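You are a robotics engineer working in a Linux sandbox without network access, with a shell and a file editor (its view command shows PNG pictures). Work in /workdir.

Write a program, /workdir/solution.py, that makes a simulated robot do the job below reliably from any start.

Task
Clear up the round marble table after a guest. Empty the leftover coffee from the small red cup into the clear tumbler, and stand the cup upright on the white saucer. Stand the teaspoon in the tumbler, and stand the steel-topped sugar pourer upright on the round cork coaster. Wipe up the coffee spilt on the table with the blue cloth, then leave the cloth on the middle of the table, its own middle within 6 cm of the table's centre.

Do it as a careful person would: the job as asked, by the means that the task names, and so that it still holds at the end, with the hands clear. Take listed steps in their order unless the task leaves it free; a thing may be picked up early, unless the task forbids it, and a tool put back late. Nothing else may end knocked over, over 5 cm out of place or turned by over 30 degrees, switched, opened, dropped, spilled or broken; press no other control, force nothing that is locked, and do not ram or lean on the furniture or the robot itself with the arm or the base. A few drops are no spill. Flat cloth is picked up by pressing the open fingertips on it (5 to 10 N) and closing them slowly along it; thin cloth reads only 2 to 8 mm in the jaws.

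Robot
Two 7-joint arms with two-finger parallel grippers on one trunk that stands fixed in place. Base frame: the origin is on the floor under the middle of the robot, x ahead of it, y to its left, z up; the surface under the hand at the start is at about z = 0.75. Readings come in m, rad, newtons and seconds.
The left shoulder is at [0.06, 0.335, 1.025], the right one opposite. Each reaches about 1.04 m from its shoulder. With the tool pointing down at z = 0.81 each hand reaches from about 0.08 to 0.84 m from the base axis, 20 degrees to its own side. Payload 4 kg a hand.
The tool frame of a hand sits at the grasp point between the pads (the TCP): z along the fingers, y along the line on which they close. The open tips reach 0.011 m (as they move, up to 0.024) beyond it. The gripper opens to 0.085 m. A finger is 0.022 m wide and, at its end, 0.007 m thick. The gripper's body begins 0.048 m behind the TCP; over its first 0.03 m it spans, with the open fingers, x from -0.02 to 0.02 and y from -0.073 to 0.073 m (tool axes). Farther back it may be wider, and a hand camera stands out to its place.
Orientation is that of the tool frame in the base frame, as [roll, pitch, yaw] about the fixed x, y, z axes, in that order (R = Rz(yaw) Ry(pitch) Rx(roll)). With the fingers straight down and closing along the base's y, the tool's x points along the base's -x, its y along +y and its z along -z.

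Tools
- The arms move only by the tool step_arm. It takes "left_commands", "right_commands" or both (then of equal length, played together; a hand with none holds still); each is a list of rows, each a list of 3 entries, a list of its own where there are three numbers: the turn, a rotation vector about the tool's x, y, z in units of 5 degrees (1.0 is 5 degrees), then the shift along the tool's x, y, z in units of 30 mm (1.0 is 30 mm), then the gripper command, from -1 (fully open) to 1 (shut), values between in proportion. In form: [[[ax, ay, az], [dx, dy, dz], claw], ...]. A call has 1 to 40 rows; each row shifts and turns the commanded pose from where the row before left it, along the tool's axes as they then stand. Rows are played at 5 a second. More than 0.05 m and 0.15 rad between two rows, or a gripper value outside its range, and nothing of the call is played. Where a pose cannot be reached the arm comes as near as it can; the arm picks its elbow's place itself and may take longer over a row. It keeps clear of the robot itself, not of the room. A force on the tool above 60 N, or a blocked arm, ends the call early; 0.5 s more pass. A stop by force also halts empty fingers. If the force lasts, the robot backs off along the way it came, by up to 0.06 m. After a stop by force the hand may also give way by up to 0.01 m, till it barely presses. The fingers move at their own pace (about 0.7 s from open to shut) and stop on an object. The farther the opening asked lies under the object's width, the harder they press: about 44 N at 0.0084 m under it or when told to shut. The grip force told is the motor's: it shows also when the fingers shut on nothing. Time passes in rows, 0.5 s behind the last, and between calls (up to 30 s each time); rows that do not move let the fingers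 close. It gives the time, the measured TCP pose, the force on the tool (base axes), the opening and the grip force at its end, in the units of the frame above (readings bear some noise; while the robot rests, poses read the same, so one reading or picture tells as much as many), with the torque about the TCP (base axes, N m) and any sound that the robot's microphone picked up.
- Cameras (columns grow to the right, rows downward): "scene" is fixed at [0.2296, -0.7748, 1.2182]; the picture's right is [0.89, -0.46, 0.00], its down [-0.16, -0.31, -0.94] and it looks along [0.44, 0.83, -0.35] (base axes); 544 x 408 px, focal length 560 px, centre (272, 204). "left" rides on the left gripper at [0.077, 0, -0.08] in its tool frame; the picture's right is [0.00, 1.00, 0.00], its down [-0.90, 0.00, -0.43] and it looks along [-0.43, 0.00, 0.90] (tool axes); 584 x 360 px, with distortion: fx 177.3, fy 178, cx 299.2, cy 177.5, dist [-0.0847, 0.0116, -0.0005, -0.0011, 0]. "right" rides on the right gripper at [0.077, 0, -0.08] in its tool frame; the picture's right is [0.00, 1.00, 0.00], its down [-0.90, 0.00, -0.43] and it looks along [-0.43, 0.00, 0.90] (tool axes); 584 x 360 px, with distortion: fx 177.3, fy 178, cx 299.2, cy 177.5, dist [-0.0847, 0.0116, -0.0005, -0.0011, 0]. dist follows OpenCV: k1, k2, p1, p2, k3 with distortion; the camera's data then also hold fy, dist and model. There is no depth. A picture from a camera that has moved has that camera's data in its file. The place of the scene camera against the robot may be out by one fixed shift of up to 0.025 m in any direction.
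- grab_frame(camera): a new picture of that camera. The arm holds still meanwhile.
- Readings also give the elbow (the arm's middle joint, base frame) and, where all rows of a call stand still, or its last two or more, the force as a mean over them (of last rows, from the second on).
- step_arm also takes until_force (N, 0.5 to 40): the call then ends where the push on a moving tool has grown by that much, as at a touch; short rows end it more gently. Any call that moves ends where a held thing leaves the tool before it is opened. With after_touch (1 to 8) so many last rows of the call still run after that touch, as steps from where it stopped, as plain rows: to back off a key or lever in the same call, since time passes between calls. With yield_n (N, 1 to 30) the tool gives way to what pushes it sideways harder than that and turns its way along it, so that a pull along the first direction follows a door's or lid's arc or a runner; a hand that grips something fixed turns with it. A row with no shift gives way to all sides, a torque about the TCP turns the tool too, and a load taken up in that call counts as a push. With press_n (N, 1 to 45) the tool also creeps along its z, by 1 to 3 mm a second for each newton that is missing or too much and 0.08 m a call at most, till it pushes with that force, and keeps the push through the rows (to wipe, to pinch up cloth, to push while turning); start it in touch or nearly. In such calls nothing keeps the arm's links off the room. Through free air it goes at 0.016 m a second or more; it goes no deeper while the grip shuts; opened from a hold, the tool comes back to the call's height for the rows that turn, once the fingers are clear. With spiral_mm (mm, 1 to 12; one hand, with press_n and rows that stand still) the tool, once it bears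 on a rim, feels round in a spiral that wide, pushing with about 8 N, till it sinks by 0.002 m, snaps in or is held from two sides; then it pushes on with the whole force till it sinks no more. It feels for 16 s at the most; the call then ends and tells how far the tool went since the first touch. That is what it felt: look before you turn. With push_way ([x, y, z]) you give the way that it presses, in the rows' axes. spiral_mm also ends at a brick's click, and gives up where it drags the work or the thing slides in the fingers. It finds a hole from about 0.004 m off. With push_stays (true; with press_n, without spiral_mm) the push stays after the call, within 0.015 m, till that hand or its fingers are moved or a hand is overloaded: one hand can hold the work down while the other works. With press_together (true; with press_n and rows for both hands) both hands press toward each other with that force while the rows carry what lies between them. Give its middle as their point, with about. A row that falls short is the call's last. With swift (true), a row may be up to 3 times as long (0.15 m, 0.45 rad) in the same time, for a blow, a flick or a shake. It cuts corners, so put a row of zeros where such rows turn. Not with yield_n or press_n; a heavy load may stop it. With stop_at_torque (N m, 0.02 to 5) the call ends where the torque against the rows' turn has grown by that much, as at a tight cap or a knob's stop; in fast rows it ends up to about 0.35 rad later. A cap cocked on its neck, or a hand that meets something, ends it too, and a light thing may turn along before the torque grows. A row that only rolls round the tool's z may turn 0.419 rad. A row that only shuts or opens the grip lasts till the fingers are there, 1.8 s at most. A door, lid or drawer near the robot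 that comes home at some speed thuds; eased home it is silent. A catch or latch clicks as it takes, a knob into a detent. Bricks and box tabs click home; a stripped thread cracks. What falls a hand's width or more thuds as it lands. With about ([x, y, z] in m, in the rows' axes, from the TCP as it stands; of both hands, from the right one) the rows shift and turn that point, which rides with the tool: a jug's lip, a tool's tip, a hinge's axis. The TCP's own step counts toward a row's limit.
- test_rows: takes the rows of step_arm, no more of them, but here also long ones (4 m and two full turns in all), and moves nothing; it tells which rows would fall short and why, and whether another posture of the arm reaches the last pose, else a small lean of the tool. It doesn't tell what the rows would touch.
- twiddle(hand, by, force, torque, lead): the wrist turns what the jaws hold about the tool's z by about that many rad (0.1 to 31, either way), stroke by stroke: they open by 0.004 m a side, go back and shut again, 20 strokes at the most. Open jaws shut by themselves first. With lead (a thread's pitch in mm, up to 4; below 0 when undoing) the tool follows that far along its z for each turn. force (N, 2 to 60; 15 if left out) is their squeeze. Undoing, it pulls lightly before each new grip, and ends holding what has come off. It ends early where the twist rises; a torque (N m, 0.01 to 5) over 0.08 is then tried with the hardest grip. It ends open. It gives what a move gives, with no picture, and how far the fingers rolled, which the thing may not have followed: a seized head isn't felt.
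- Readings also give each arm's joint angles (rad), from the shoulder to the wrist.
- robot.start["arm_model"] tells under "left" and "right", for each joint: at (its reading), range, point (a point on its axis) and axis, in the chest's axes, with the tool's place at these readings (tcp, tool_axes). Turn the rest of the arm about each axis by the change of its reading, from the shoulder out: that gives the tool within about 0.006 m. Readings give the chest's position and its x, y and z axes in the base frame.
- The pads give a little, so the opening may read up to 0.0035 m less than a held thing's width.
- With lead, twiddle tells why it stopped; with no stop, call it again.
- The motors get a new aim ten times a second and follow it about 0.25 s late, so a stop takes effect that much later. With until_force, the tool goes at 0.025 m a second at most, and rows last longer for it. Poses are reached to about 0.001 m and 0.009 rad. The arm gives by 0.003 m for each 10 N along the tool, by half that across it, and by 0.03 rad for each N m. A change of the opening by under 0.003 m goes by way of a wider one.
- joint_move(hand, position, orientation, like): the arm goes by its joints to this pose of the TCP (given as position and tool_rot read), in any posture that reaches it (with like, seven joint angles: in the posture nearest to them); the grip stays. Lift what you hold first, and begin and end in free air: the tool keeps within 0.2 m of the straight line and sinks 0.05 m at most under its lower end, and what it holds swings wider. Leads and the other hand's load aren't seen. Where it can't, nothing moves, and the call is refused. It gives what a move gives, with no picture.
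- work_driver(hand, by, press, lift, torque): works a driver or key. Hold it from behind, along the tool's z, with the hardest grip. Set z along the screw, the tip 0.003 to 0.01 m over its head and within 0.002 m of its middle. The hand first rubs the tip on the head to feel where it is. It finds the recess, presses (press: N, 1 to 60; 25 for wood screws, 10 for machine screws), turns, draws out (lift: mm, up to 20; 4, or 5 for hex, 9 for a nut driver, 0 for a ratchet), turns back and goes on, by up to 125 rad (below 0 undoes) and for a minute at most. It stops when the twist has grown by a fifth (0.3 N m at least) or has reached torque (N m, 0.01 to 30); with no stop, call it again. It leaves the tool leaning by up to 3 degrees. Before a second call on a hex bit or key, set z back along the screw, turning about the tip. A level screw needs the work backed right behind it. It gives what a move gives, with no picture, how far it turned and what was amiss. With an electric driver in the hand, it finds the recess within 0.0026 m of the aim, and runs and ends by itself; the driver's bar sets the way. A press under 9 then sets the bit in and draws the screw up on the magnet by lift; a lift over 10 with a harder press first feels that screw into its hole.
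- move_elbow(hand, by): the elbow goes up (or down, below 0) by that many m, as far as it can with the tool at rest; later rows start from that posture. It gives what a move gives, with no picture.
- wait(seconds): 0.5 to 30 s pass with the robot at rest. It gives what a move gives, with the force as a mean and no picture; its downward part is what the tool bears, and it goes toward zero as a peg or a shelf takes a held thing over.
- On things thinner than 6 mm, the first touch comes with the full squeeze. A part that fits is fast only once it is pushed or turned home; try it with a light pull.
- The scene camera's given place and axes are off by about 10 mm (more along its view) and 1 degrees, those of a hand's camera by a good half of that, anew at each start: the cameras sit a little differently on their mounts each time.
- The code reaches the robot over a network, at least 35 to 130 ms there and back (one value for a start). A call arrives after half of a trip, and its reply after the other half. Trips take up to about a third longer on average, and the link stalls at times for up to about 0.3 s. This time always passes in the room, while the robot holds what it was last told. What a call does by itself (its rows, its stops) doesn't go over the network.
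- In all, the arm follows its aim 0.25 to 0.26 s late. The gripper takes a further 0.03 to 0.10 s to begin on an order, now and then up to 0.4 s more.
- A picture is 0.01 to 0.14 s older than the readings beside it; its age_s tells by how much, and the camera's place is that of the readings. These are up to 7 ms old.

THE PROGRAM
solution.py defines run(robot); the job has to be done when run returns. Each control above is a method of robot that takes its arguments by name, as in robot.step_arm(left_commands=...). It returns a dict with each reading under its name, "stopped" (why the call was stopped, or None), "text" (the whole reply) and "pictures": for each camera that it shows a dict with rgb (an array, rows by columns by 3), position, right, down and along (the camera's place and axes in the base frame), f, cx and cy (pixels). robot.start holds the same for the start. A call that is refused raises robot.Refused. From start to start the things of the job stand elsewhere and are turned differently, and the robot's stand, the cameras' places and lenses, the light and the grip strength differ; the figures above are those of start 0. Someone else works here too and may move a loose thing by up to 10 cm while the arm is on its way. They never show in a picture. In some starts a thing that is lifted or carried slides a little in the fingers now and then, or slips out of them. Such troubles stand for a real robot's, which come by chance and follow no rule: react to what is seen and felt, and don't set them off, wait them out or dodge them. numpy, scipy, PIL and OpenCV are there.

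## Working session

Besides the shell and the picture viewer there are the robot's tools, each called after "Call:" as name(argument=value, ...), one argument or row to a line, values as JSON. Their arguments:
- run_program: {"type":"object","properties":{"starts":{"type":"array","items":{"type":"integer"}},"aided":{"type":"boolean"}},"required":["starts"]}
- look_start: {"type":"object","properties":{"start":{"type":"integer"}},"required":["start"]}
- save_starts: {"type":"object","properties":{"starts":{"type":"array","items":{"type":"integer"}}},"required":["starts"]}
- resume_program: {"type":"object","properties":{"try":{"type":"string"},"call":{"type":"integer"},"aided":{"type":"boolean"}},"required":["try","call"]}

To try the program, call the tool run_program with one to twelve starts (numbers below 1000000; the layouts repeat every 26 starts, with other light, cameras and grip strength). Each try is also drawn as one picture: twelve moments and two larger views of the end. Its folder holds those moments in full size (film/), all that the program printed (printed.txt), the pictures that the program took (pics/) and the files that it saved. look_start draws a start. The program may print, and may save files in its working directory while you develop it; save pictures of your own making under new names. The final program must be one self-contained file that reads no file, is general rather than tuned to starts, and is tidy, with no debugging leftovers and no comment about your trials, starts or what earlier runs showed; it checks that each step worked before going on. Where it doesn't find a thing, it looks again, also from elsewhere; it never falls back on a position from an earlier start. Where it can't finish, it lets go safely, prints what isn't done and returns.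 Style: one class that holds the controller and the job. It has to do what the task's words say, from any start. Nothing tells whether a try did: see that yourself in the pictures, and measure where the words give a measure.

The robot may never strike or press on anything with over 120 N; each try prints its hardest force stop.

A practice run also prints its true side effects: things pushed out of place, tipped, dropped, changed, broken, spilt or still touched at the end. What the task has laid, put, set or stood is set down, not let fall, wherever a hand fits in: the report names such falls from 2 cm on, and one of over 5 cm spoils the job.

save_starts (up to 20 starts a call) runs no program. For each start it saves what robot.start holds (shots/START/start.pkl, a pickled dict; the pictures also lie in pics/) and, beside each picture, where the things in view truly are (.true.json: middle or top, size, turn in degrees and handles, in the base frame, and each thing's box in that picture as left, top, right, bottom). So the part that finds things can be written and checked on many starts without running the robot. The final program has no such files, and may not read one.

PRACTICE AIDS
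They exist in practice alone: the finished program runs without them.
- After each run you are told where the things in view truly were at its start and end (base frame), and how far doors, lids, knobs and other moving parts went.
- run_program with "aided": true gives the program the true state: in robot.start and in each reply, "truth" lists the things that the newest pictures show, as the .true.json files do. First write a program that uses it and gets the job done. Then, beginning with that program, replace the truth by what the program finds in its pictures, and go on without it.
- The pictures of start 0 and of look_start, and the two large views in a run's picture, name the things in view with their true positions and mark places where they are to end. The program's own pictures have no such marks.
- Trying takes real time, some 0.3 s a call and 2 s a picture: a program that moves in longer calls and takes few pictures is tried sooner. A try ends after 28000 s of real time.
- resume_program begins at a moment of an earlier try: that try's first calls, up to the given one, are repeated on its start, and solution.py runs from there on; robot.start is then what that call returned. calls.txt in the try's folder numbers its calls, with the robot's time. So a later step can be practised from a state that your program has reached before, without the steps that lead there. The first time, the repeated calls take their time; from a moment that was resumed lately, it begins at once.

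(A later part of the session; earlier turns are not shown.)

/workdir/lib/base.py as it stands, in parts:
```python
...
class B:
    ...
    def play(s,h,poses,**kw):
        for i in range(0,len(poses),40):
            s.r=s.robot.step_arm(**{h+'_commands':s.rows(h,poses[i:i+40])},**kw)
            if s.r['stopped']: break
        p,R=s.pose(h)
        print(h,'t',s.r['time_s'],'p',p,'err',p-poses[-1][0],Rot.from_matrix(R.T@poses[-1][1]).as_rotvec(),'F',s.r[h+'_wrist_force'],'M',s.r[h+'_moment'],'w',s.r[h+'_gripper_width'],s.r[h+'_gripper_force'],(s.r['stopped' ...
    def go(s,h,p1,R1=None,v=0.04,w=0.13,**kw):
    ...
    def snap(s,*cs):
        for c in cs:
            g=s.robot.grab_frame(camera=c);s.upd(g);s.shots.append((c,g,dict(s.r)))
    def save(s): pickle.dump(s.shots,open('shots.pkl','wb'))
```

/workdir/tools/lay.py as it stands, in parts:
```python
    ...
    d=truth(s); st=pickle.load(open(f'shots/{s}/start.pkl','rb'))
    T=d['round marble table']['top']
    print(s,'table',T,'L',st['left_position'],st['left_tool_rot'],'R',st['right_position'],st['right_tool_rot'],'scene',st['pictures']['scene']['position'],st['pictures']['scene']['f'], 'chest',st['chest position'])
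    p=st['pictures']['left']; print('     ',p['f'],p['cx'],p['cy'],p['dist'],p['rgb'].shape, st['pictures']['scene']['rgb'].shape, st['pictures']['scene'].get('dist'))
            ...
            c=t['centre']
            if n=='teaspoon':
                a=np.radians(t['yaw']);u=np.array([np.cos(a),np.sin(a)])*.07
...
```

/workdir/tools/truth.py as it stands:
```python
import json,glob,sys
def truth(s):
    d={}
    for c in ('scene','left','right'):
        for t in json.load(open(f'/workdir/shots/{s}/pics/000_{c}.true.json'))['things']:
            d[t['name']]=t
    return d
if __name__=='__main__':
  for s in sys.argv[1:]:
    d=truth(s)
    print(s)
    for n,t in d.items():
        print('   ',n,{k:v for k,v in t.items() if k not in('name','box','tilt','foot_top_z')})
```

```bash
mkdir -p /workdir/dev && cd /workdir/dev && cat > part_head.py <<'E'
"""Clear up a round cafe table with two arms and their hand cameras."""
from types import SimpleNamespace as Record

import cv2
import numpy as np
from scipy.optimize import least_squares
from scipy.spatial.transform import Rotation

SIDE = {'left': 1, 'right': -1}
OTHER = {'left': 'right', 'right': 'left'}
X, Y, Z = np.eye(3)
DEG = np.pi / 180
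TABLE_Z = 0.75
TABLE_RADIUS = 0.395
FREE_Z = 1.0             # above this height a hand may swing by its joints
WIDE = 0.085             # the gripper's full opening
CAMERA_AT = np.array([0.077, 0.0, -0.08])
REST_JOINTS = [0.77, -0.89, 0.79, 2.26, 0.42, 1.0, 0.3]
ATTEMPTS = 5

# Outlines as rounded boxes: half length, half width, corner radius, height.
OUTLINES = {
    'cup': (0, 0, 0.05, 0.056),
    'tumbler': (0, 0, 0.04, 0.092),
    'saucer': (0, 0, 0.075, 0.02),
    'coaster': (0, 0, 0.05, 0.006),
    'pourer': (0, 0, 0.034, 0.135),
    'spoon': (0.056, 0, 0.014, 0.014),
    'standing spoon': (0.03, 0, 0.012, 0.128),
    'cloth': (0.085, 0.07, 0.01, 0.02),
    'tissue box': (0.055, 0.108, 0.012, 0.092),
}
# Carried things as spheres in their own frames: x, y, z, radius.
LOADS = {
    'cup': [(0, 0, 0.03, 0.034), (0.04, 0, 0.034, 0.016)],
    'pourer': [(0, 0, 0.028, 0.036), (0, 0, 0.07, 0.033), (0, 0, 0.11, 0.028)],
    'spoon': [(0.054, 0, 0.006, 0.015), (0.015, 0, 0.01, 0.008), (-0.062, 0, 0.003, 0.008)],
    'cloth': [(x, y, 0.0, 0.03) for x in (-0.065, 0, 0.065) for y in (-0.025, 0.025)],
}
SEAT_HEIGHT = {'saucer': 0.009, 'coaster': 0.006}
GRIP_HEIGHT = {'cup': 0.035, 'pourer': 0.102}
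GRIP_WIDTHS = {'cup': (0.052, 0.066), 'pourer': (0.05, 0.067), 'spoon': (0.0015, 0.014),
               'cloth': (0.0015, 0.04)}
CUP_RIM = (0.03, 0.056)          # radius, height
TUMBLER_RIM = (0.04, 0.092)
TUMBLER_FLOOR = 0.013
SPOON_GRIP = -0.024              # along the spoon from its middle toward the bowl
SPOON_TIP = np.array([0.07, 0.0, 0.008])
SPOON_OPENING = 0.028
CLOTH_HANG = 0.08


def turn(vector):
    """Rotation matrices for rotation vectors."""
    return Rotation.from_rotvec(vector).as_matrix()


def heading(azimuth):
    """Level unit vectors for azimuths."""
    return np.stack([np.cos(azimuth), np.sin(azimuth), np.zeros_like(azimuth)], -1)


def azimuth_of(vector):
    return np.arctan2(vector[1], vector[0])


def wrapped(angle):
    return (angle + np.pi) % (2 * np.pi) - np.pi


def leaning(azimuth, tilt):
    """Tool axes with the fingers tilted from straight down toward an azimuth, camera on top."""
    return turn(azimuth * Z) @ turn(-tilt * Y) @ np.diag([1.0, -1.0, -1.0])


def pose(position, axes, about=(0, 0, 0)):
    """The 4x4 pose with these axes whose own point `about` lies at `position`."""
    result = np.eye(4)
    result[:3, :3] = axes
    result[:3, 3] = position - axes @ about
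    return result


def shifted(frame, by):
    return pose(frame[:3, 3] + by, frame[:3, :3])


def backed(frame, distance):
    """A tool pose drawn back along its fingers."""
    return shifted(frame, -distance * frame[:3, 2])


def raised(frame, height):
    """A pose lifted straight up to at least this height."""
    return shifted(frame, max(height - frame[2, 3], 0) * Z)


def gap(first, second):
    """Shift and rotation vector from one pose, or stack of poses, to another."""
    rotation = second[..., :3, :3] @ np.swapaxes(first[..., :3, :3], -1, -2)
    return second[..., :3, 3] - first[..., :3, 3], Rotation.from_matrix(rotation).as_rotvec()


def advanced(frame, shift, spin):
    """A pose, or stack of poses, shifted and turned in base axes."""
    result = frame.copy()
    result[..., :3, 3] += shift
    result[..., :3, :3] = turn(spin) @ frame[..., :3, :3]
    return result


def fingertip_reach(opening):
    return 0.024 - 0.013 * ((opening - 0.012) / 0.073) ** 2


def hand_spheres(opening):
    """The gripper and its camera as spheres in tool axes; the four finger ends come first."""
    half, tip = opening / 2, fingertip_reach(opening)
    joint, knuckle = np.array([half + 0.019, tip - 0.051]), np.array([0.049, -0.064]) + opening * np.array([0.08, -0.27])
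    finger = [(half + 0.002, tip - 0.009, 0.012), (half + 0.005, tip - 0.03, 0.014), (*joint, 0.015),
              (*(joint + knuckle) / 2, 0.015), (*knuckle, 0.015)]
    spheres = [(0, side * y, z, radius) for y, z, radius in finger for side in (1, -1)]
    spheres += [(0, 0, -0.095, 0.04), (0, 0, -0.135, 0.045), (0, 0, -0.18, 0.047),
                (0.082, 0, -0.092, 0.03), (-0.033, 0, -0.092, 0.03),
                (0.05, 0.022, -0.15, 0.034), (0.05, -0.022, -0.15, 0.034)]
    return np.array(spheres)


def box_distances(points, boxes):
    """Distances from points to upright rounded boxes (x, y, yaw, half length, half width, radius, top)."""
    x, y, yaw, length, width, radius, top = boxes.astype(np.float32).T
    points = points.astype(np.float32)[..., None]
    dx, dy = points[..., 0, :] - x, points[..., 1, :] - y
    along = np.maximum(np.abs(dx * np.cos(yaw) + dy * np.sin(yaw)) - length, 0)
    across = np.maximum(np.abs(dy * np.cos(yaw) - dx * np.sin(yaw)) - width, 0)
    beside = np.maximum(np.sqrt(along ** 2 + across ** 2) - radius, 0)
    return np.sqrt(beside ** 2 + np.maximum(points[..., 2, :] - top, 0) ** 2)


def arm_chain(model, chest):
    """An arm's joint axes and limits in the base frame."""
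    axes = np.array(model['axis'])
    axes /= np.linalg.norm(axes, axis=1, keepdims=True)
    skew = np.array([np.cross(np.eye(3), axis) for axis in axes])
    tool_axes = Rotation.from_matrix(np.array(model['tool_axes']).T).as_matrix()
    low, high = np.array(model['range']).T
    return Record(at=np.array(model['at']), low=low, high=high, points=np.array(model['point']) + chest,
                  axes=axes, skew=skew, skew2=skew @ skew, tool=pose(np.array(model['tcp']) + chest, tool_axes))


def forward(arm, joints):
    """Tool poses, joint places and joint axes for a stack of postures."""
    count = len(joints)
    rotation, offset = np.tile(np.eye(3), (count, 1, 1)), np.zeros((count, 3))
    points, axes = np.empty((2, count, 7, 3))
    for j, angle in enumerate((joints - arm.at).T[..., None, None]):
        points[:, j], axes[:, j] = rotation @ arm.points[j] + offset, rotation @ arm.axes[j]
        rotation = rotation @ (np.eye(3) + np.sin(angle) * arm.skew[j] + (1 - np.cos(angle)) * arm.skew2[j])
        offset = points[:, j] - rotation @ arm.points[j]
    tools = np.tile(np.eye(4), (count, 1, 1))
    tools[:, :3] = rotation @ arm.tool[:3]
    tools[:, :3, 3] += offset
    return tools, points, axes


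def inverse(arm, joints, goals, rounds):
    """Postures drawn toward goal poses by least joint motion, and how far they still were from them."""
    for _ in range(rounds):
        tools, points, axes = forward(arm, joints)
        shift, spin = gap(tools, goals)
        error = np.concatenate([shift, 0.3 * spin], 1)
        columns = np.concatenate([np.cross(axes, tools[:, None, :3, 3] - points), 0.3 * axes], 2)
        normal = columns.transpose(0, 2, 1) @ columns + 1e-4 * np.eye(6)
        step = (columns @ np.linalg.solve(normal, error[..., None]))[..., 0]
        joints = joints + step / np.maximum(np.abs(step).max(1, keepdims=True) / 0.5, 1)
    return joints, np.linalg.norm(error, axis=1)
E
cat > part_plan.py <<'E'


class TableClearer:
    """Looks at the table, plans each errand for a whole arm, and does the job step by step."""

    def __init__(self, robot):
        self.robot = robot
        self.state = robot.start
        chest = np.array(robot.start['chest position'])
        self.arms = {hand: arm_chain(robot.start['arm_model'][hand], chest) for hand in SIDE}
        self.openings = dict.fromkeys(SIDE, WIDE)
        self.mounts = {hand: np.zeros(6) for hand in SIDE}
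        self.resting = set()
        self.hand = 'right'
        self.load = None        # name of the thing in the working hand
        self.hold = None        # its pose in the tool frame
        self.centre = None
        self.things = {}        # name: pose of the middle of its foot
        self.spill = None       # points of the table that bear coffee
        self.poured = False

    # ---------------------------------------------------------------- moving

    def tool(self, hand=None):
        hand = hand or self.hand
        axes = Rotation.from_euler('xyz', self.state[f'{hand}_tool_rot']).as_matrix()
        return pose(np.array(self.state[f'{hand}_position']), axes)

    def joints(self, hand):
        return np.array(self.state[f'{hand}_joint angles'])

    def width(self):
        return self.state[f'{self.hand}_gripper_width']

    def play(self, steps, **options):
        """Play rows of (turn, shift, opening) and tell why they stopped, if they did."""
        rows = [[(spin / (5 * DEG)).tolist(), (shift / 0.03).tolist(), 1 - 2 * opening / WIDE]
                for spin, shift, opening in steps]
        for first in range(0, len(rows), 40):
            self.state = self.robot.step_arm(**{f'{self.hand}_commands': rows[first:first + 40]}, **options)
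            if self.state['stopped']:
                break
        return self.state['stopped']

    def travel(self, goals, pace=0.04, eased=False, **options):
        """Go straight from pose to pose, by `pace` metres a row at most."""
        steps, last = [], self.tool()
        for goal in goals:
            origin = last
            shift, spin = gap(origin, goal)
            rows = max(np.linalg.norm(shift) / pace, np.linalg.norm(spin) / min(5 * pace, 0.14))
            shares = np.linspace(0, 1, int(1.5 * rows + 2 if eased else rows + 1) + 1)[1:]
            for share in shares ** 2 * (3 - 2 * shares) if eased else shares:
                frame = advanced(origin, share * shift, share * spin)
                step, twist = gap(last, frame)
                steps.append((twist @ last[:3, :3], step @ last[:3, :3], self.openings[self.hand]))
                last = frame
        return self.play(steps, **options)

    def move(self, goals, **options):
        """Travel through free air and make sure of having arrived, with the load if there is one."""
        stopped = self.travel(goals, **options)
        self.check_load()
        shift, spin = gap(self.tool(), goals[-1])
        if stopped or np.linalg.norm(shift) > 0.012 or np.linalg.norm(spin) > 0.1:
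            raise RuntimeError(f'the {self.hand} hand fell short ({stopped or "out of reach"})')

    def touch(self, goal, force):
        """Creep toward a pose and tell whether the tool met something on the way."""
        stopped = self.travel([goal], pace=0.004, until_force=force)
        self.check_load()
        return bool(stopped)

    def set_fingers(self, opening, rows=1, **options):
        ramp = np.linspace(self.openings[self.hand], opening, rows + 1)[1:]
        self.openings[self.hand] = opening
        self.play([(np.zeros(3), np.zeros(3), float(value)) for value in ramp], **options)

    def swing(self, goal, like):
        """Go by the joints to a pose high above the table."""
        if self.tool()[2, 3] < FREE_Z - 0.01:
            self.travel([raised(self.tool(), FREE_Z)])
        self.state = self.robot.joint_move(
            hand=self.hand, position=goal[:3, 3].tolist(), like=[float(angle) for angle in like],
            orientation=Rotation.from_matrix(goal[:3, :3]).as_euler('xyz').tolist())

    def rest(self, hand):
        """Draw a hand back beside its shoulder."""
        if hand not in self.resting:
            working, self.hand = self.hand, hand
            self.swing(pose([0.3, 0.42 * SIDE[hand], 1.05], leaning(-25 * DEG * SIDE[hand], 35 * DEG)), REST_JOINTS)
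            self.resting.add(hand)
            self.hand = working

    def use(self, hand):
        self.rest(OTHER[hand])
        self.resting.discard(hand)
        self.hand = hand

    def check_load(self):
        if self.load and not GRIP_WIDTHS[self.load][0] < self.width() < GRIP_WIDTHS[self.load][1]:
            name, self.load = self.load, None
            self.things[name] = pose([*(self.tool() @ self.hold)[:2, 3], TABLE_Z], self.things[name][:3, :3])
            raise RuntimeError(f'the {name} is not in the fingers')

    # -------------------------------------------------------------- planning

    def obstacles(self, hand, ignore=()):
        """The wall behind the table, the robot's own parts and the things, as rounded boxes."""
        side = SIDE[hand]
        boxes = [(self.centre[0] + TABLE_RADIUS + 0.5, 0, 0, 0.5, 2, 0, 3),
                 (0.1, -0.42 * side, 0, 0.18, 0.06, 0.07, 1.5),
                 (0.06, 0.335 * side, 0, 0, 0, 0.07, 1.09), (-0.05, 0, 0, 0.05, 0.1, 0.05, 2)]
        for name, frame in self.things.items():
            if name not in ignore:
                *outline, height = OUTLINES[name]
                boxes.append((*frame[:2, 3], azimuth_of(frame[:, 0]), *outline, frame[2, 3] + height))
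        return np.array(boxes)

    def clearances(self, hand, joints, stage, holds):
        """For each posture, the room left to each obstacle and, last, to the table top."""
        tools, points, _ = forward(self.arms[hand], joints)
        own = hand_spheres(stage.opening)
        elbow, wrist = points[:, 3:4], points[:, 5:6]
        links = np.concatenate([elbow + (wrist - elbow) * np.linspace(0, 1, 5)[:, None],
                                (wrist + points[:, 6:7]) / 2], 1)
        centres = np.concatenate([own[:, :3] @ tools[:, :3, :3].transpose(0, 2, 1) + tools[:, None, :3, 3], links], 1)
        radii = np.concatenate([own[:, 3], np.full(6, 0.055)])
        above_table = (centres[:, 6:, 2] - radii[6:]).min(1) - TABLE_Z
        if stage.load:
            load, frames = np.array(LOADS[stage.load]), tools @ holds
            carried = load[:, :3] @ frames[:, :3, :3].transpose(0, 2, 1) + frames[:, None, :3, 3]
            centres, radii = np.concatenate([centres, carried], 1), np.concatenate([radii, load[:, 3]])
        boxes = self.obstacles(hand, (stage.load, *stage.ignore))
        return np.column_stack([(box_distances(centres, boxes) - radii[:, None]).min(1), above_table])

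    def rate(self, hand, routes, stage):
        """Follow the routes' newest legs with the arm's model; add what they cost and where they end."""
        arm = self.arms[hand]
        joints = np.array([route.joints for route in routes])
        holds = np.array([route.hold for route in routes])
        frames = np.array([[route.pose, *route.legs[-1]] for route in routes])
        effort, miss, jerk = np.zeros((3, len(routes)))
        margin, room = np.inf, np.inf
        for origin, goal in zip(frames.swapaxes(0, 1), frames.swapaxes(0, 1)[1:]):
            shift, spin = gap(origin, goal)
            count = int(max(np.linalg.norm(shift, axis=1).max() / 0.03, np.linalg.norm(spin, axis=1).max() / 0.2)) + 1
            for share in np.arange(1, count + 1) / count:
                before = joints
                joints, error = inverse(arm, joints, advanced(origin, share * shift, share * spin), 2)
                change = np.abs(joints - before).max(1)
                asked = (np.linalg.norm(spin, axis=1) + np.linalg.norm(shift, axis=1) / 0.2) / count
                effort, miss, jerk = effort + change, np.maximum(miss, error), np.maximum(jerk, change / (asked + 0.02))
                margin = np.minimum(margin, np.minimum(joints - arm.low - 0.2 * np.eye(7)[3], arm.high - joints))
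                room = np.minimum(room, self.clearances(hand, joints, stage, holds))
        costs = (0.25 * effort + np.maximum(jerk - 1.5, 0) + 4 * (np.maximum(1 - margin / 0.35, 0) ** 2).sum(1)
                 + 6 * (np.maximum(1 - room / 0.035, 0) ** 2).sum(1))
        costs[(miss > 0.012) | (margin.min(1) < 0.04) | (room.min(1) < 0.002)] = np.inf
        for route, cost, end in zip(routes, costs, joints):
            route.cost, route.joints, route.pose = route.cost + cost, end, route.legs[-1][-1]

    def entries(self, hand, routes):
        """Versions of the routes that begin with a swing to above their first pose, in various postures."""
        arm = self.arms[hand]
        seeds = [[reach + 0.5 * swivel, 0.5, swivel, 1.5, *wrist] for reach, swivel in ((0, 0), (0.3, 0.6), (-0.9, 1.2), (0.6, -0.7))
                 for wrist in ((0, 1, 0), (1.5, -1, -1.5), (-1.5, -1, 1.5))]
        goals = np.array([raised(route.legs[-1][0], FREE_Z) for route in routes]).repeat(len(seeds), 0)
        joints, error = inverse(arm, np.tile(seeds, (len(routes), 1)), goals, 25)
        joints = wrapped(joints)
        usable = (error < 0.001) & ((joints > arm.low + 0.1) & (joints < arm.high - 0.1)).all(1)
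        usable &= forward(arm, joints)[1][:, 3, 2] > FREE_Z
        result = []
        for k in np.flatnonzero(usable):
            route = routes[k // len(seeds)]
            cost = route.cost + 1.0 + 0.1 * np.abs(joints[k] - self.joints(hand)).max()
            result.append(Record(**{**vars(route), 'entry': (goals[k], joints[k]), 'pose': goals[k],
                                    'joints': joints[k], 'cost': cost}))
        return result

    def search(self, hand, stages):
        """Beam search for the cheapest way through the stages, one leg for each."""
        hold = self.hold if self.load else np.eye(4)
        routes = [Record(hand=hand, entry=None, pose=self.tool(hand), joints=self.joints(hand), hold=hold, legs=[], cost=0)]
        for stage in stages:
            routes = [Record(**{**vars(route), 'legs': route.legs + [leg], 'cost': route.cost + cost})
                      for route in routes for leg, cost in stage.options(route)]
            if stage is stages[0] and not self.load:
                routes += self.entries(hand, routes)
            if routes:
                self.rate(hand, routes, stage)
            routes = sorted((route for route in routes if route.cost < np.inf), key=lambda route: route.cost)[:40]
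            for route in routes if stage.takes else ():
                route.hold = np.linalg.inv(route.pose) @ self.things[stage.takes]
        return routes[0] if routes else None

    def plan(self, stages, near=None):
        """The best route for the loaded hand, or else for the hand on the side of a point if it has one."""
        hands = [self.hand] if near is None else sorted(SIDE, key=lambda hand: -SIDE[hand] * (near[1] - self.centre[1]))
        for hand in hands:
            route = self.search(hand, stages)
            if route:
                return route
        raise RuntimeError('there is no clear way for the arm')

    def begin(self, route):
        self.use(route.hand)
        if route.entry:
            self.swing(*route.entry)
E
```

```text
(no output)
```

```bash
cd /workdir/dev && cat > part_job.py <<'E'

    # ------------------------------------------------- ways to do each errand

    def grasping_round(self, name):
        """Slanting grasps across the cup, with the handle clear of the fingers, or across the pourer's neck."""
        def options(route):
            frame = self.things[name]
            if name == 'cup':
                ways = [(azimuth_of(frame[:, 0]) + offset * DEG, abs((offset + 90) % 180 - 90) / 60)
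                        for offset in (-32, -16, 0, 16, 32, 160, 180, 200)]
            else:
                ways = [(azimuth * DEG, 0) for azimuth in range(-120, 121, 24)]
            for azimuth, cost in ways:
                for tilt in (40, 54):
                    grasp = pose(frame[:3, 3] + GRIP_HEIGHT[name] * Z, leaning(azimuth, tilt * DEG), 0.005 * Z)
                    yield [backed(grasp, 0.1), grasp], cost
        return stage(options, WIDE, takes=name, ignore=[name, 'saucer' if name == 'cup' else 'coaster'])

    def grasping_spoon(self):
        """Grasps from above across the handle, leaning aside where something stands close."""
        def options(route):
            frame = self.things['spoon']
            point = frame[:3, 3] + SPOON_GRIP * frame[:3, 0]
            for flip in (0, np.pi):
                for roll, pitch in [(roll, pitch) for roll in (0, -8, 8, -14, 14, -20, 20) for pitch in (0, -12, 12)]:
                    axes = frame[:3, :3] @ turn(np.array([roll, pitch, 0]) * DEG) @ leaning(flip, 0)
                    grasp = pose(point + 0.003 * Z, axes, fingertip_reach(SPOON_OPENING) * Z)
                    above = backed(grasp, 0.1)
                    yield [vantage(shifted(above, 0.02 * Z), frame[:3, 3]), above, grasp], (roll ** 2 + 3 * pitch ** 2) / 100
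        return stage(options, SPOON_OPENING, takes='spoon', ignore=['spoon', 'cloth'])

    def grasping_cloth(self):
        """Pinches in the middle of the cloth, across its length if that can be."""
        def options(route):
            frame = self.things['cloth']
            for offset in range(0, 360, 30):
                grasp = pose(frame[:3, 3] + 0.02 * Z, leaning(azimuth_of(frame[:, 0]) + offset * DEG, 0))
                above = backed(grasp, 0.17)
                yield [vantage(above, frame[:3, 3]), above, grasp], 2 * abs(np.sin(offset * DEG))
        return stage(options, WIDE, takes='cloth', ignore=['cloth'])

    def tipping(self):
        """Ways to tip the cup about its lip, with neither handle nor finger under the stream."""
        def options(route):
            rim = self.things['tumbler'][:3, 3] + TUMBLER_RIM[1] * Z
            facing = azimuth_of(route.pose[:, 2])
            handle = azimuth_of((route.pose @ route.hold)[:, 0])
            to_tool = np.linalg.inv(route.hold)
            for offset in np.array([-56, -28, 0, 28, 56]) * DEG:
                side = facing + offset - handle
                if abs(wrapped(side)) < 38 * DEG:
                    continue
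                lip = CUP_RIM[0] * heading(side) + CUP_RIM[1] * Z
                for swivel in np.arange(-150, 151, 25) * DEG:
                    way = heading(facing + offset + swivel)
                    upright = turn((handle + swivel) * Z)
                    arc = [pose(rim + height * Z - 0.013 * way, turn(angle * DEG * np.cross(Z, way)) @ upright, lip) @ to_tool
                           for angle, height in POUR_ARC]
                    yield [raised(route.pose, arc[0][2, 3]), vantage(arc[0], rim), *arc], 0
        return stage(options, 0.06, load='cup')

    def righting(self):
        """Back along the arc that the cup was tipped on."""
        return stage(lambda route: [(route.legs[-1][-2:1:-1], 0)], 0.06, load='cup')

    def standing(self, name, seat, ignore):
        """Ways to carry the load upright and lower it onto a point."""
        def options(route):
            point = seat()
            yaw = azimuth_of((route.pose @ route.hold)[:, 0])
            for swivel in np.arange(-160, 161, 20) * DEG:
                down = pose(point, turn((yaw + swivel) * Z)) @ np.linalg.inv(route.hold)
                for lift in (0.06, 0.11, 0.16):
                    above = shifted(down, lift * Z)
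                    yield [raised(route.pose, above[2, 3]), vantage(above, point), above, down], 5 * lift
        return stage(options, 0.06, load=name, ignore=ignore)

    def seating(self, name, base):
        return self.standing(name, lambda: self.things[base][:3, 3] + SEAT_HEIGHT[base] * Z, [base])

    def dipping(self):
        """Ways to lower the spoon bowl first into the tumbler, leaning away from where the cloth will work."""
        def options(route):
            floor = self.things['tumbler'][:3, 3] + TUMBLER_FLOOR * Z
            busy = np.vstack([self.spill, self.centre])
            to_tool = np.linalg.inv(route.hold)
            for yaw in np.arange(-180, 180, 15) * DEG:
                level = pose(floor + 0.15 * Z, turn(yaw * Z)) @ to_tool
                down = pose(floor + 0.01 * heading(yaw), turn(yaw * Z) @ turn(73 * DEG * Y), SPOON_TIP) @ to_tool
                room = np.linalg.norm(busy - (floor - 0.06 * heading(yaw)), axis=1).min()
                yield [raised(route.pose, level[2, 3]), vantage(level, floor + 0.06 * Z), shifted(down, 0.11 * Z), down], \
                    25 * max(0.13 - room, 0)
        return stage(options, 0.01, load='spoon', ignore=['tumbler'])

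    def wiping(self):
        """Ways to rub the cloth to and fro over the spill, drawn in or leaning where something stands close."""
        def options(route):
            for swivel in np.arange(-150, 151, 30) * DEG:
                yaw = azimuth_of(route.pose[:, 0]) + swivel
                flat = turn(yaw * Z)
                low, high = np.percentile(self.spill @ flat, [1, 99], axis=0)
                for scale, tilt in ((1, 0), (0.6, 0), (1, -18), (0.6, -18), (0.3, -18)):
                    reach = scale * np.maximum((high - low) / 2 - [0.012, 0, 0], [0.02, 0.03, 0]) * [1, 1, 0]
                    lanes = np.linspace(-1, 1, int(np.ceil(reach[0] / 0.017)) + 1)
                    corners = [(np.interp(k // 2, np.arange(len(lanes)), lanes), (-1, 1, 1, -1)[k % 4], 0) for k in range(10)]
                    strokes = [pose(flat @ ((low + high) / 2 + reach * corner) + WIPE_HEIGHT * Z, leaning(yaw, tilt * DEG))
                               for corner in corners[:2 * len(lanes)] + corners[2 * len(lanes) - 1:2 * len(lanes)] * (10 - 2 * len(lanes))]
                    yield [raised(route.pose, CLOTH_CARRY_Z), raised(strokes[0], CLOTH_CARRY_Z), *strokes], \
                        5 * (1 - scale) + abs(tilt) / 10
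        return stage(options, 0.012, load='cloth')

    def laying(self):
        """Ways to lay the cloth down at or near the table's centre."""
        def options(route):
            spots = [np.zeros(3)] + [reach * heading(way * DEG) for reach in (0.018, 0.034) for way in range(0, 360, 45)]
            for swivel in np.arange(-150, 151, 30) * DEG:
                for spot in spots:
                    for tilt in (0, -20):
                        down = pose(self.centre + spot + WIPE_HEIGHT * Z, leaning(azimuth_of(route.pose[:, 0]) + swivel, tilt * DEG))
                        yield [raised(route.pose, CLOTH_CARRY_Z), raised(down, CLOTH_CARRY_Z), down], \
                            2000 * spot @ spot + abs(tilt) / 20
        return stage(options, CLOTH_RELEASE, load='cloth')

    def leaving(self, opening, ignore):
        """Back off along the fingers, then up."""
        def options(route):
            away = backed(route.pose, 0.1)
            yield [away, raised(away, FREE_Z)], 0
        return stage(options, opening, ignore=ignore)

    # ---------------------------------------------------------------- errands

    def approach(self, name, stages):
        """Go to where the best route has a thing in view, and return the rest of the route set to where it now is."""
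        for _ in range(ATTEMPTS):
            expected, hold = self.things[name], self.hold
            route = self.plan(stages, None if self.load else expected[:3, 3])
            self.begin(route)
            if not self.load:
                self.set_fingers(stages[0].opening)
            seen_from = 2 if self.load else 1
            self.move(route.legs[0][:seen_from], **self.gait())
            self.find(name)
            shift, spin = gap(expected, self.things[name])
            if np.linalg.norm(shift) < 0.012 and np.linalg.norm(spin) < 12 * DEG:
                change = self.things[name] @ np.linalg.inv(expected)
                slide = hold @ np.linalg.inv(self.hold) if self.load else np.eye(4)
                return [change @ frame @ slide for frame in route.legs[0][seen_from:]]
        raise RuntimeError(f'the {name} does not stay where it was seen')

    def gait(self):
        """Speed for the load in hand."""
        if self.load == 'cup' and not self.poured:
            return {'pace': 0.025, 'eased': True}
        return {'pace': 0.035, 'eased': True} if self.load else {'pace': 0.04}

    def grip(self, name, rows=1, **options):
        """Shut the fingers on a thing and note how it lies in them."""
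        self.set_fingers(0, rows, **options)
        self.load, self.hold = name, np.linalg.inv(self.tool()) @ self.things[name]
        self.hold[1, 3] = 0
        if name == 'cloth':
            self.hold = pose(CLOTH_HANG * Z, leaning(0, 0))
        self.check_load()

    def release(self, opening, rows=1):
        """Open the fingers and draw them back."""
        name, self.load = self.load, None
        self.things[name] = self.tool() @ self.hold
        self.set_fingers(opening, rows)
        self.move([backed(self.tool(), 0.1)], pace=0.02, eased=True)

    def pick_round(self, name, later):
        grasp, = self.approach(name, [self.grasping_round(name), *later])
        self.move([backed(grasp, 0.055)], pace=0.03)
        if self.touch(grasp, 4):
            raise RuntimeError(f'a finger met the {name} early')
        self.grip(name)

    def set_down(self, above, down):
        self.move([above, shifted(down, 0.022 * Z)], **self.gait())
        if not self.touch(shifted(down, -0.02 * Z), 3):
            raise RuntimeError(f'the {self.load} met nothing under it')
        self.release(WIDE)

    def stand_on(self, name, base):
        """Stand the load on the saucer or the coaster and see that it is there."""
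        self.set_down(*self.approach(base, [self.seating(name, base), self.leaving(WIDE, [name, base])]))
        self.things[name] = pose([*self.things[name][:2, 3], TABLE_Z + SEAT_HEIGHT[base]], turn(azimuth_of(self.things[name][:, 0]) * Z))
        self.check_seated(name, base)

    def pour(self, later):
        arc = self.approach('tumbler', [self.tipping(), self.righting(), *later])
        self.move(arc[:1], **self.gait())
        self.move(arc[1:3], pace=0.014)
        self.move(arc[3:], pace=0.008)
        self.state = self.robot.wait(seconds=1.5)
        self.move(arc[-2::-1], pace=0.024)
        self.poured = self.cup_is_empty()

    def clear_cup(self):
        later = [self.seating('cup', 'saucer'), self.leaving(WIDE, ['cup', 'saucer'])]
        self.pick_round('cup', later if self.poured else [self.tipping(), self.righting(), *later])
        for _ in range(2):
            if not self.poured:
                self.pour(later)
        self.stand_on('cup', 'saucer')
        if not self.poured:
            raise RuntimeError('there is still coffee in the cup')

    def clear_spoon(self):
        later = [self.dipping(), self.leaving(SPOON_OPENING, ['spoon', 'tumbler'])]
        above, grasp = self.approach('spoon', [self.grasping_spoon(), *later])
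        self.move([above, backed(grasp, 0.012)], pace=0.03)
        if not self.touch(shifted(backed(grasp, -0.003), -0.008 * Z), 3):
            raise RuntimeError('the fingers did not reach the table')
        self.travel([shifted(self.tool(), 0.0005 * Z)])
        self.grip('spoon')
        self.move([backed(self.tool(), 0.09)], pace=0.02, eased=True)
        above, down = self.approach('tumbler', later)
        self.move([above, shifted(down, 0.025 * Z)], **self.gait())
        self.touch(shifted(down, -0.004 * Z), 3)
        self.release(SPOON_OPENING)
        self.check_spoon()

    def clear_pourer(self):
        self.pick_round('pourer', [self.seating('pourer', 'coaster'), self.leaving(WIDE, ['pourer', 'coaster'])])
        self.stand_on('pourer', 'coaster')

    def clear_spill(self):
        """Pinch up the cloth, wipe what coffee there is, and lay the cloth in the middle."""
        wipe = [self.wiping()] if len(self.spill) else []
        above, grasp = self.approach('cloth', [self.grasping_cloth(), *wipe])
        self.move([above, shifted(grasp, 0.025 * Z)])
        if not self.touch(shifted(grasp, -0.015 * Z), 4):
            raise RuntimeError('the fingers did not reach the cloth')
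        self.set_fingers(WIDE, 3, press_n=7)
        self.grip('cloth', 12, press_n=7)
        if wipe:
            lift, above, *strokes = self.plan(wipe).legs[0]
            self.move([lift, above, shifted(strokes[0], 0.02 * Z)])
            if not self.touch(shifted(strokes[0], -0.025 * Z), 4):
                raise RuntimeError('the cloth did not reach the table')
            sunk = self.tool()[2, 3] - strokes[0][2, 3]
            strokes = [shifted(stroke, sunk * Z) for stroke in strokes]
            self.travel(strokes[1:], pace=0.012, press_n=6)
            self.check_load()
        lift, above, down = self.plan([self.laying()]).legs[0]
        self.move([lift, above, shifted(down, 0.025 * Z)])
        self.touch(shifted(down, -0.01 * Z), 2.5)
        self.release(CLOTH_RELEASE, 5)
        self.things['cloth'] = pose([*self.things['cloth'][:2, 3], TABLE_Z], turn(azimuth_of(self.tool()[:, 0]) * Z))
        self.check_wiped()

    # ---------------------------------------------------------------- the job

    def recover(self):
        """Put down whatever is held, get the hand clear and look over the table again."""
        if self.load:
            origin = self.things[self.load]
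            if self.load in GRIP_HEIGHT:
                route = self.plan([self.standing(self.load, lambda: origin[:3, 3], ['saucer', 'coaster'])])
                self.set_down(*route.legs[0][2:])
        self.load = None
        self.set_fingers(max(self.openings[self.hand], SPOON_OPENING) if self.width() < 0.03 else WIDE)
        if self.tool()[2, 3] < 0.87:
            self.travel([backed(self.tool(), 0.08)], pace=0.02)
        self.look_over()

    def attempt(self, errand):
        for _ in range(ATTEMPTS):
            try:
                errand()
                return True
            except (RuntimeError, self.robot.Refused) as trouble:
                print(f'Trouble: {trouble}.')
                self.recover()
        return False

    def run(self):
        self.survey()
        errands = {'empty the cup and stand it on the saucer': self.clear_cup,
                   'stand the teaspoon in the tumbler': self.clear_spoon,
                   'stand the sugar pourer on the coaster': self.clear_pourer,
                   'wipe the table and leave the cloth in the middle': self.clear_spill}
        undone = [words for words, errand in errands.items() if not self.attempt(errand)]
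        for hand in SIDE:
            self.rest(hand)
        print('Not done: ' + '; '.join(undone) + '.' if undone else 'The table is cleared.')


def run(robot):
    TableClearer(robot).run()
E
python3 - <<'E'
import re
p='/workdir/dev/part_head.py';s=open(p).read()
s=s.replace("CLOTH_HANG = 0.08\n","""CLOTH_HANG = 0.08
CLOTH_CARRY_Z = 0.9
CLOTH_RELEASE = 0.07
WIPE_HEIGHT = 0.04
# The cup's tilt in degrees, and its lip's height over the tumbler's rim.
POUR_ARC = [(0, 0.085), (18, 0.066), (36, 0.05), (54, 0.041), (72, 0.035), (90, 0.031), (108, 0.03)]
""")
s=s.replace("def gap(first","""def vantage(frame, point):
    \"\"\"A tool pose moved level until its camera sees a point just ahead of the fingers.\"\"\"
    camera = frame[:3, :3] @ CAMERA_AT + frame[:3, 3]
    sight = frame[:3, :3] @ turn(-15 * DEG * Y) @ Z
    return shifted(frame, point - camera - sight * (point[2] - camera[2]) / sight[2])


def gap(first""")
s+='''

def stage(options, opening, load=None, takes=None, ignore=()):
    """One part of an errand: `options` yields the legs that a route may go on by, each with its cost."""
    return Record(options=options, opening=opening, load=load, takes=takes, ignore=ignore)
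'''
s=s.replace("'cloth': [(x, y, 0.0, 0.03) for x in (-0.065, 0, 0.065) for y in (-0.025, 0.025)]","'cloth': [(x, y, 0.0, 0.02) for x in (-0.06, -0.02, 0.02, 0.06) for y in (-0.02, 0.02)]")
open(p,'w').write(s)
p='/workdir/dev/part_plan.py';s=open(p).read()
s=s.replace("""                route.hold = np.linalg.inv(route.pose) @ self.things[stage.takes]""","""                route.hold = self.hold_of(stage.takes, route.pose)""")
s=s.replace("""    def check_load(self):""","""    def hold_of(self, name, tool):
        \"\"\"The pose in the tool frame that a thing has once it is gripped from a tool pose.\"\"\"
        if name == 'cloth':
            return pose(CLOTH_HANG * Z, leaning(0, 0))
        return np.linalg.inv(tool) @ self.things[name]

    def check_load(self):""")
open(p,'w').write(s)
p='/workdir/dev/part_job.py';s=open(p).read()
s=s.replace("""        self.load, self.hold = name, np.linalg.inv(self.tool()) @ self.things[name]
        self.hold[1, 3] = 0
        if name == 'cloth':
            self.hold = pose(CLOTH_HANG * Z, leaning(0, 0))
""","""        self.load, self.hold = name, self.hold_of(name, self.tool())
""")
open(p,'w').write(s)
E
cat > build.sh <<'E'
#!/bin/bash
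cd /workdir/dev
touch part_vis.py part_see.py
cat part_head.py part_vis.py part_plan.py part_see.py part_job.py > clear.py
E
chmod +x build.sh; ./build.sh
cat > aided.py <<'E'
"""Dev only: perception replaced by the truth."""
import sys,time,pickle
sys.path.insert(0,'/workdir/dev')
import numpy as np
from clear import *
np.set_printoptions(precision=3,suppress=True,linewidth=200)
NAMES={'espresso cup':'cup','tumbler':'tumbler','saucer':'saucer','teaspoon':'spoon','sugar pourer':'pourer','coaster':'coaster','microfibre cloth':'cloth'}
def frame_of(t):
    n=NAMES[t['name']]
    if n=='cloth':
        c=np.array(t['corners']);e=[c[1]-c[0]+c[2]-c[3],c[2]-c[1]+c[3]-c[0]];e=max(e,key=np.linalg.norm)
        return pose([*t['centre'][:2],TABLE_Z],turn(azimuth_of(e)*Z))
    return pose([*t['centre'][:2],t['foot_top_z'][0] if n in('cup','pourer') else TABLE_Z],turn((t['yaw']*DEG if n in('cup','spoon') else 0)*Z))
class Logged:
    """Robot wrapper that logs calls and keeps the pictures with the truth."""
    def __init__(s,robot,owner=None):
        s.robot=robot;s.start=robot.start;s.Refused=robot.Refused;s.f=open('log.txt','w');s.shots=[];s.state=robot.start;s.n=0;s.owner=owner
    def log(s,*a): print(*a,file=s.f,flush=True)
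    def __getattr__(s,name):
        def call(**kw):
            s.n+=1
            try: r=getattr(s.robot,name)(**kw)
            except s.Refused as e:
                s.log(s.n,name,'REFUSED',e);raise
            who='<'.join(sys._getframe(i).f_code.co_name for i in range(2,6) if sys._getframe(i).f_code.co_name not in('travel','<lambda>','attempt','run','<listcomp>'))
            if name=='grab_frame':
                o=s.owner
                s.shots.append(dict(n=s.n,who=who,camera=kw['camera'],pic=r['pictures'][kw['camera']],truth=r.get('truth'),state={k:v for k,v in s.state.items() if k not in('pictures','truth','arm_model')},load=o.load,hold=o.hold,things=dict(o.things),hand=o.hand,centre=o.centre))
                s.log(s.n,'picture',kw['camera'],who,[(t['name'].split()[-1],t.get('centre'),t.get('yaw'),t.get('tilt')) for t in r.get('truth') or [] if t['name'] in NAMES and s.changed(t)])
                return r
            s.state=r;h=kw.get('hand') or ('left' if 'left_commands' in kw else 'right' if 'right_commands' in kw else s.owner.hand)
            s.log(s.n,name,h,len(kw.get(h+'_commands',[])),who,{k:v for k,v in kw.items() if k in('until_force','press_n')},'t',r['time_s'],'p',r[h+'_position'],'F',r[h+'_wrist_force'],'w',r[h+'_gripper_width'],r[h+'_gripper_force'],'q',np.round(r[h+'_joint angles'],2),(r['stopped'] or '')[:70],[l for l in r['text'].split('\n') if not l.startswith(('left','right','chest','time','stopped'))] or '')
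            return r
        return call
    seen=None
    def changed(s,t):
        if s.seen is None: s.seen={}
        k=(t.get('centre'),t.get('yaw'),t.get('tilt'));c=s.seen.get(t['name'])!=k;s.seen[t['name']]=k;return c
    def save(s):
        pickle.dump(dict(start=s.start,shots=s.shots),open('shots.pkl','wb'))
class Verbose:
    def say(s,*a): s.robot.log('   ',*a)
    def plan(s,stages,near=None):
        t=time.process_time()
        try: r=super().plan(stages,near)
        except RuntimeError:
            s.say('PLAN FAILED',[x.options.__qualname__.split('.')[1] for x in stages]);raise
        s.say('plan',[x.options.__qualname__.split('.')[1] for x in stages],r.hand,'cost %.2f'%r.cost,'entry' if r.entry else 'direct','cpu %.1f'%(time.process_time()-t),[(round(azimuth_of(l[-1][:,2] if abs(l[-1][2,2])<.999 else l[-1][:,0])/DEG),round(np.arccos(np.clip(-l[-1][2,2],-1,1))/DEG)) for l in r.legs])
        return r
class Aided(Verbose,TableClearer):
    def __init__(s,robot):
        super().__init__(Logged(robot,s));s.T={};s.note(robot.start)
    def note(s,r):
        for t in r.get('truth') or []: s.T[t['name']]=t
    def snap(s,*cams):
        for c in cams or (s.hand,): s.note(s.robot.grab_frame(camera=c))
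    def truth(s,name): return next(t for t in s.T.values() if NAMES.get(t['name'])==name)
    def survey(s):
        s.centre=np.array(s.T['round marble table']['top'])
        for t in s.T.values():
            if t['name'] in NAMES: s.things[NAMES[t['name']]]=frame_of(t)
        s.things['tissue box']=pose(s.centre+[0.247,0,0],np.eye(3))
        a=np.linspace(0,6.28,40);s.spill=s.centre+[-.28,-.045,0]+heading(a)*[.045,.05,0]
    def look_over(s):
        s.travel([raised(s.tool(),FREE_Z)]);s.snap(s.hand,'scene')
        for n in s.things:
            if n in NAMES.values(): s.things[n]=frame_of(s.truth(n))
    def find(s,name):
        s.snap();s.things[name]=frame_of(s.truth(name))
    def cup_is_empty(s): s.snap();return True
    def check_seated(s,name,base): s.snap();s.say('seated',s.truth(name),s.truth(base)['centre'])
    def check_spoon(s):
        s.snap();t=s.truth('spoon');s.say('spoon',t,s.truth('tumbler')['centre'])
        if t['centre'][2]<.79: raise RuntimeError('spoon not in tumbler')
        del s.things['spoon'];c=s.things['tumbler'][:3,3];d=np.array(t['centre'])-c;a=azimuth_of(d)
        s.things['standing spoon']=pose(c+.03*heading(a),turn(a*Z))
        s.travel([raised(s.tool(),FREE_Z)]);s.snap()
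    def check_wiped(s):
        s.move([raised(s.tool(),FREE_Z)]);s.snap(s.hand,'scene');s.say('cloth',s.truth('cloth'),s.centre)
    def grip(s,name,*a,**k):
        if name!='cloth': s.snap()
        super().grip(name,*a,**k)
    def set_down(s,above,down):
        s.move([above],**s.gait());s.snap();super().set_down(above,down)
def run(robot):
    j=Aided(robot)
    try: j.run()
    finally: j.robot.save()
E
cat > fake.py <<'E'
"""Dev only: a kinematic stand-in for the robot, to test the planner."""
import sys,pickle,copy,os,io,contextlib
sys.path.insert(0,'/workdir/dev');sys.path.insert(0,'/workdir/tools')
from aided import *
from truth import truth
class Fake:
    class Refused(Exception): pass
    def __init__(s,n,jit=0,seed=0):
        s.start=pickle.load(open(f'/workdir/shots/{n}/start.pkl','rb'));s.T=truth(n)
        rng=np.random.default_rng(seed)
        if jit:
            C=np.array(s.T['round marble table']['top'])
            R={'espresso cup':.045,'tumbler':.04,'saucer':.075,'teaspoon':.06,'sugar pourer':.034,'coaster':.05}
            for k in ('espresso cup','teaspoon'): s.T[k]['yaw']=rng.uniform(-180,180)
            for k in rng.permutation(list(R))[:jit]:
                for _ in range(100):
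                    p=np.array(s.T[k]['centre'])+rng.uniform(.03,.1)*heading(rng.uniform(0,6.3))
                    ok=np.linalg.norm((p-C)[:2])<.385-R[k] and all(np.linalg.norm((p-s.T[o]['centre'])[:2])>R[k]+R[o]+.02 for o in R if o!=k)
                    ok=ok and box_distances(p*[1,1,0],np.array([(C[0]+.247,C[1],0,.06,.115,0,1),(C[0]-.177,C[1]+.147,-.75,.09,.08,0,1),(C[0]-.28,C[1]-.045,0,0,0,.06,1)])).min()>R[k]+.02
                    if ok: s.T[k]['centre']=list(p);break
        s.start['truth']=list(s.T.values())
        s.st={k:v for k,v in s.start.items() if k not in('pictures','truth','arm_model')};s.st['text']=''
        s.arms={h:arm_chain(s.start['arm_model'][h],np.array(s.start['chest position'])) for h in SIDE}
    def put(s,h,q):
        T=forward(s.arms[h],q)[0][0];s.st=dict(s.st)
        s.st[h+'_joint angles']=list(q[0]);s.st[h+'_position']=list(T[:3,3].round(4));s.st[h+'_tool_rot']=list(Rotation.from_matrix(T[:3,:3]).as_euler('xyz'))
    def step_arm(s,**kw):
        h='left' if 'left_commands' in kw else 'right';q=np.array([s.st[h+'_joint angles']]);T=forward(s.arms[h],q)[0][0]
        for r,d,c in kw[h+'_commands']:
            assert np.linalg.norm(d)*.03<=.05 and np.linalg.norm(r)*5*DEG<=.15 and -1<=c<=1
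            T=T@pose(np.array(d)*.03,turn(np.array(r)*5*DEG));q,e=inverse(s.arms[h],q,T[None],3);q=np.clip(q,s.arms[h].low,s.arms[h].high)
        s.put(h,q);s.st['time_s']=round(s.st['time_s']+.2*len(kw[h+'_commands'])+.6,1)
        who=[sys._getframe(i).f_code.co_name for i in range(2,8)]
        s.st['stopped']='touch' if 'until_force' in kw and 'pick_round' not in who else None
        w=(1-c)/2*WIDE;s.st[h+'_gripper_width']=w if w>0 else (.008 if 'clear_spoon' in who or 'clear_spill' in who else .06)
        return s.st
    def joint_move(s,hand,position,orientation,like):
        q,e=inverse(s.arms[hand],np.array([like]),pose(np.array(position),Rotation.from_euler('xyz',orientation).as_matrix())[None],20);s.put(hand,q);s.st['time_s']+=5;s.st['stopped']=None;return s.st
    def wait(s,seconds): return s.st
    def grab_frame(s,camera): return {'pictures':{camera:None},'truth':list(s.T.values())}
class Dry(Aided):
    def check_seated(s,name,base): pass
    def check_spoon(s):
        a=azimuth_of(-s.things.pop('spoon')[:,0]);s.things['standing spoon']=pose(s.things['tumbler'][:3,3]+.03*heading(a),turn(a*Z))
    def check_wiped(s): s.say('cloth off',np.linalg.norm(s.things['cloth'][:2,3]-s.centre[:2]).round(3))
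    def attempt(s,e):
        try: e();return True
        except RuntimeError as x:
            s.say('TROUBLE',x);s.load=None;return False
if __name__=='__main__':
    os.makedirs('/tmp/fake%d'%os.getpid(),exist_ok=True);os.chdir('/tmp/fake%d'%os.getpid())
    jit=int(sys.argv[1])
    for a in sys.argv[2:]:
        n=int(a);f=Fake(n%13,jit,n);j=Dry(f);j.run()
        print('== start',n,'time',f.st['time_s'])
        for l in open('log.txt'):
            if l.startswith('  '): print(l.rstrip()[:200])
E
cd /workdir && time python3 dev/fake.py 0 0
```

```text
The table is cleared.
== start 0 time 161.0
    plan ['grasping_round', 'tipping', 'righting', 'standing', 'leaving'] right cost 8.01 entry cpu 7.9 [(-30, 40), (-64, 72), (70, 40), (50, 40), (50, 40)]
    plan ['tipping', 'righting', 'standing', 'leaving'] right cost 6.56 direct cpu 0.4 [(-64, 72), (70, 40), (50, 40), (50, 40)]
    plan ['standing', 'leaving'] right cost 1.16 direct cpu 0.1 [(50, 40), (50, 40)]
    plan ['grasping_spoon', 'dipping', 'leaving'] right cost 2.60 entry cpu 1.3 [(-157, 0), (-60, 73), (-60, 73)]
    plan ['dipping', 'leaving'] right cost 1.42 direct cpu 0.1 [(-60, 73), (-60, 73)]
    plan ['grasping_round', 'standing', 'leaving'] left cost 1.24 direct cpu 2.3 [(-72, 40), (-92, 40), (-92, 40)]
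    plan ['standing', 'leaving'] left cost 0.56 direct cpu 0.1 [(-92, 40), (-92, 40)]
    plan ['grasping_cloth', 'wiping'] left cost 1.90 entry cpu 5.7 [(-42, 0), (-102, 0)]
    plan ['wiping'] left cost 0.56 direct cpu 0.2 [(-102, 0)]
    plan ['laying'] left cost 0.36 direct cpu 0.3 [(-42, 0)]
    cloth off 0.0
real	0m20.782s
user	0m15.886s
sys	0m4.393s
```

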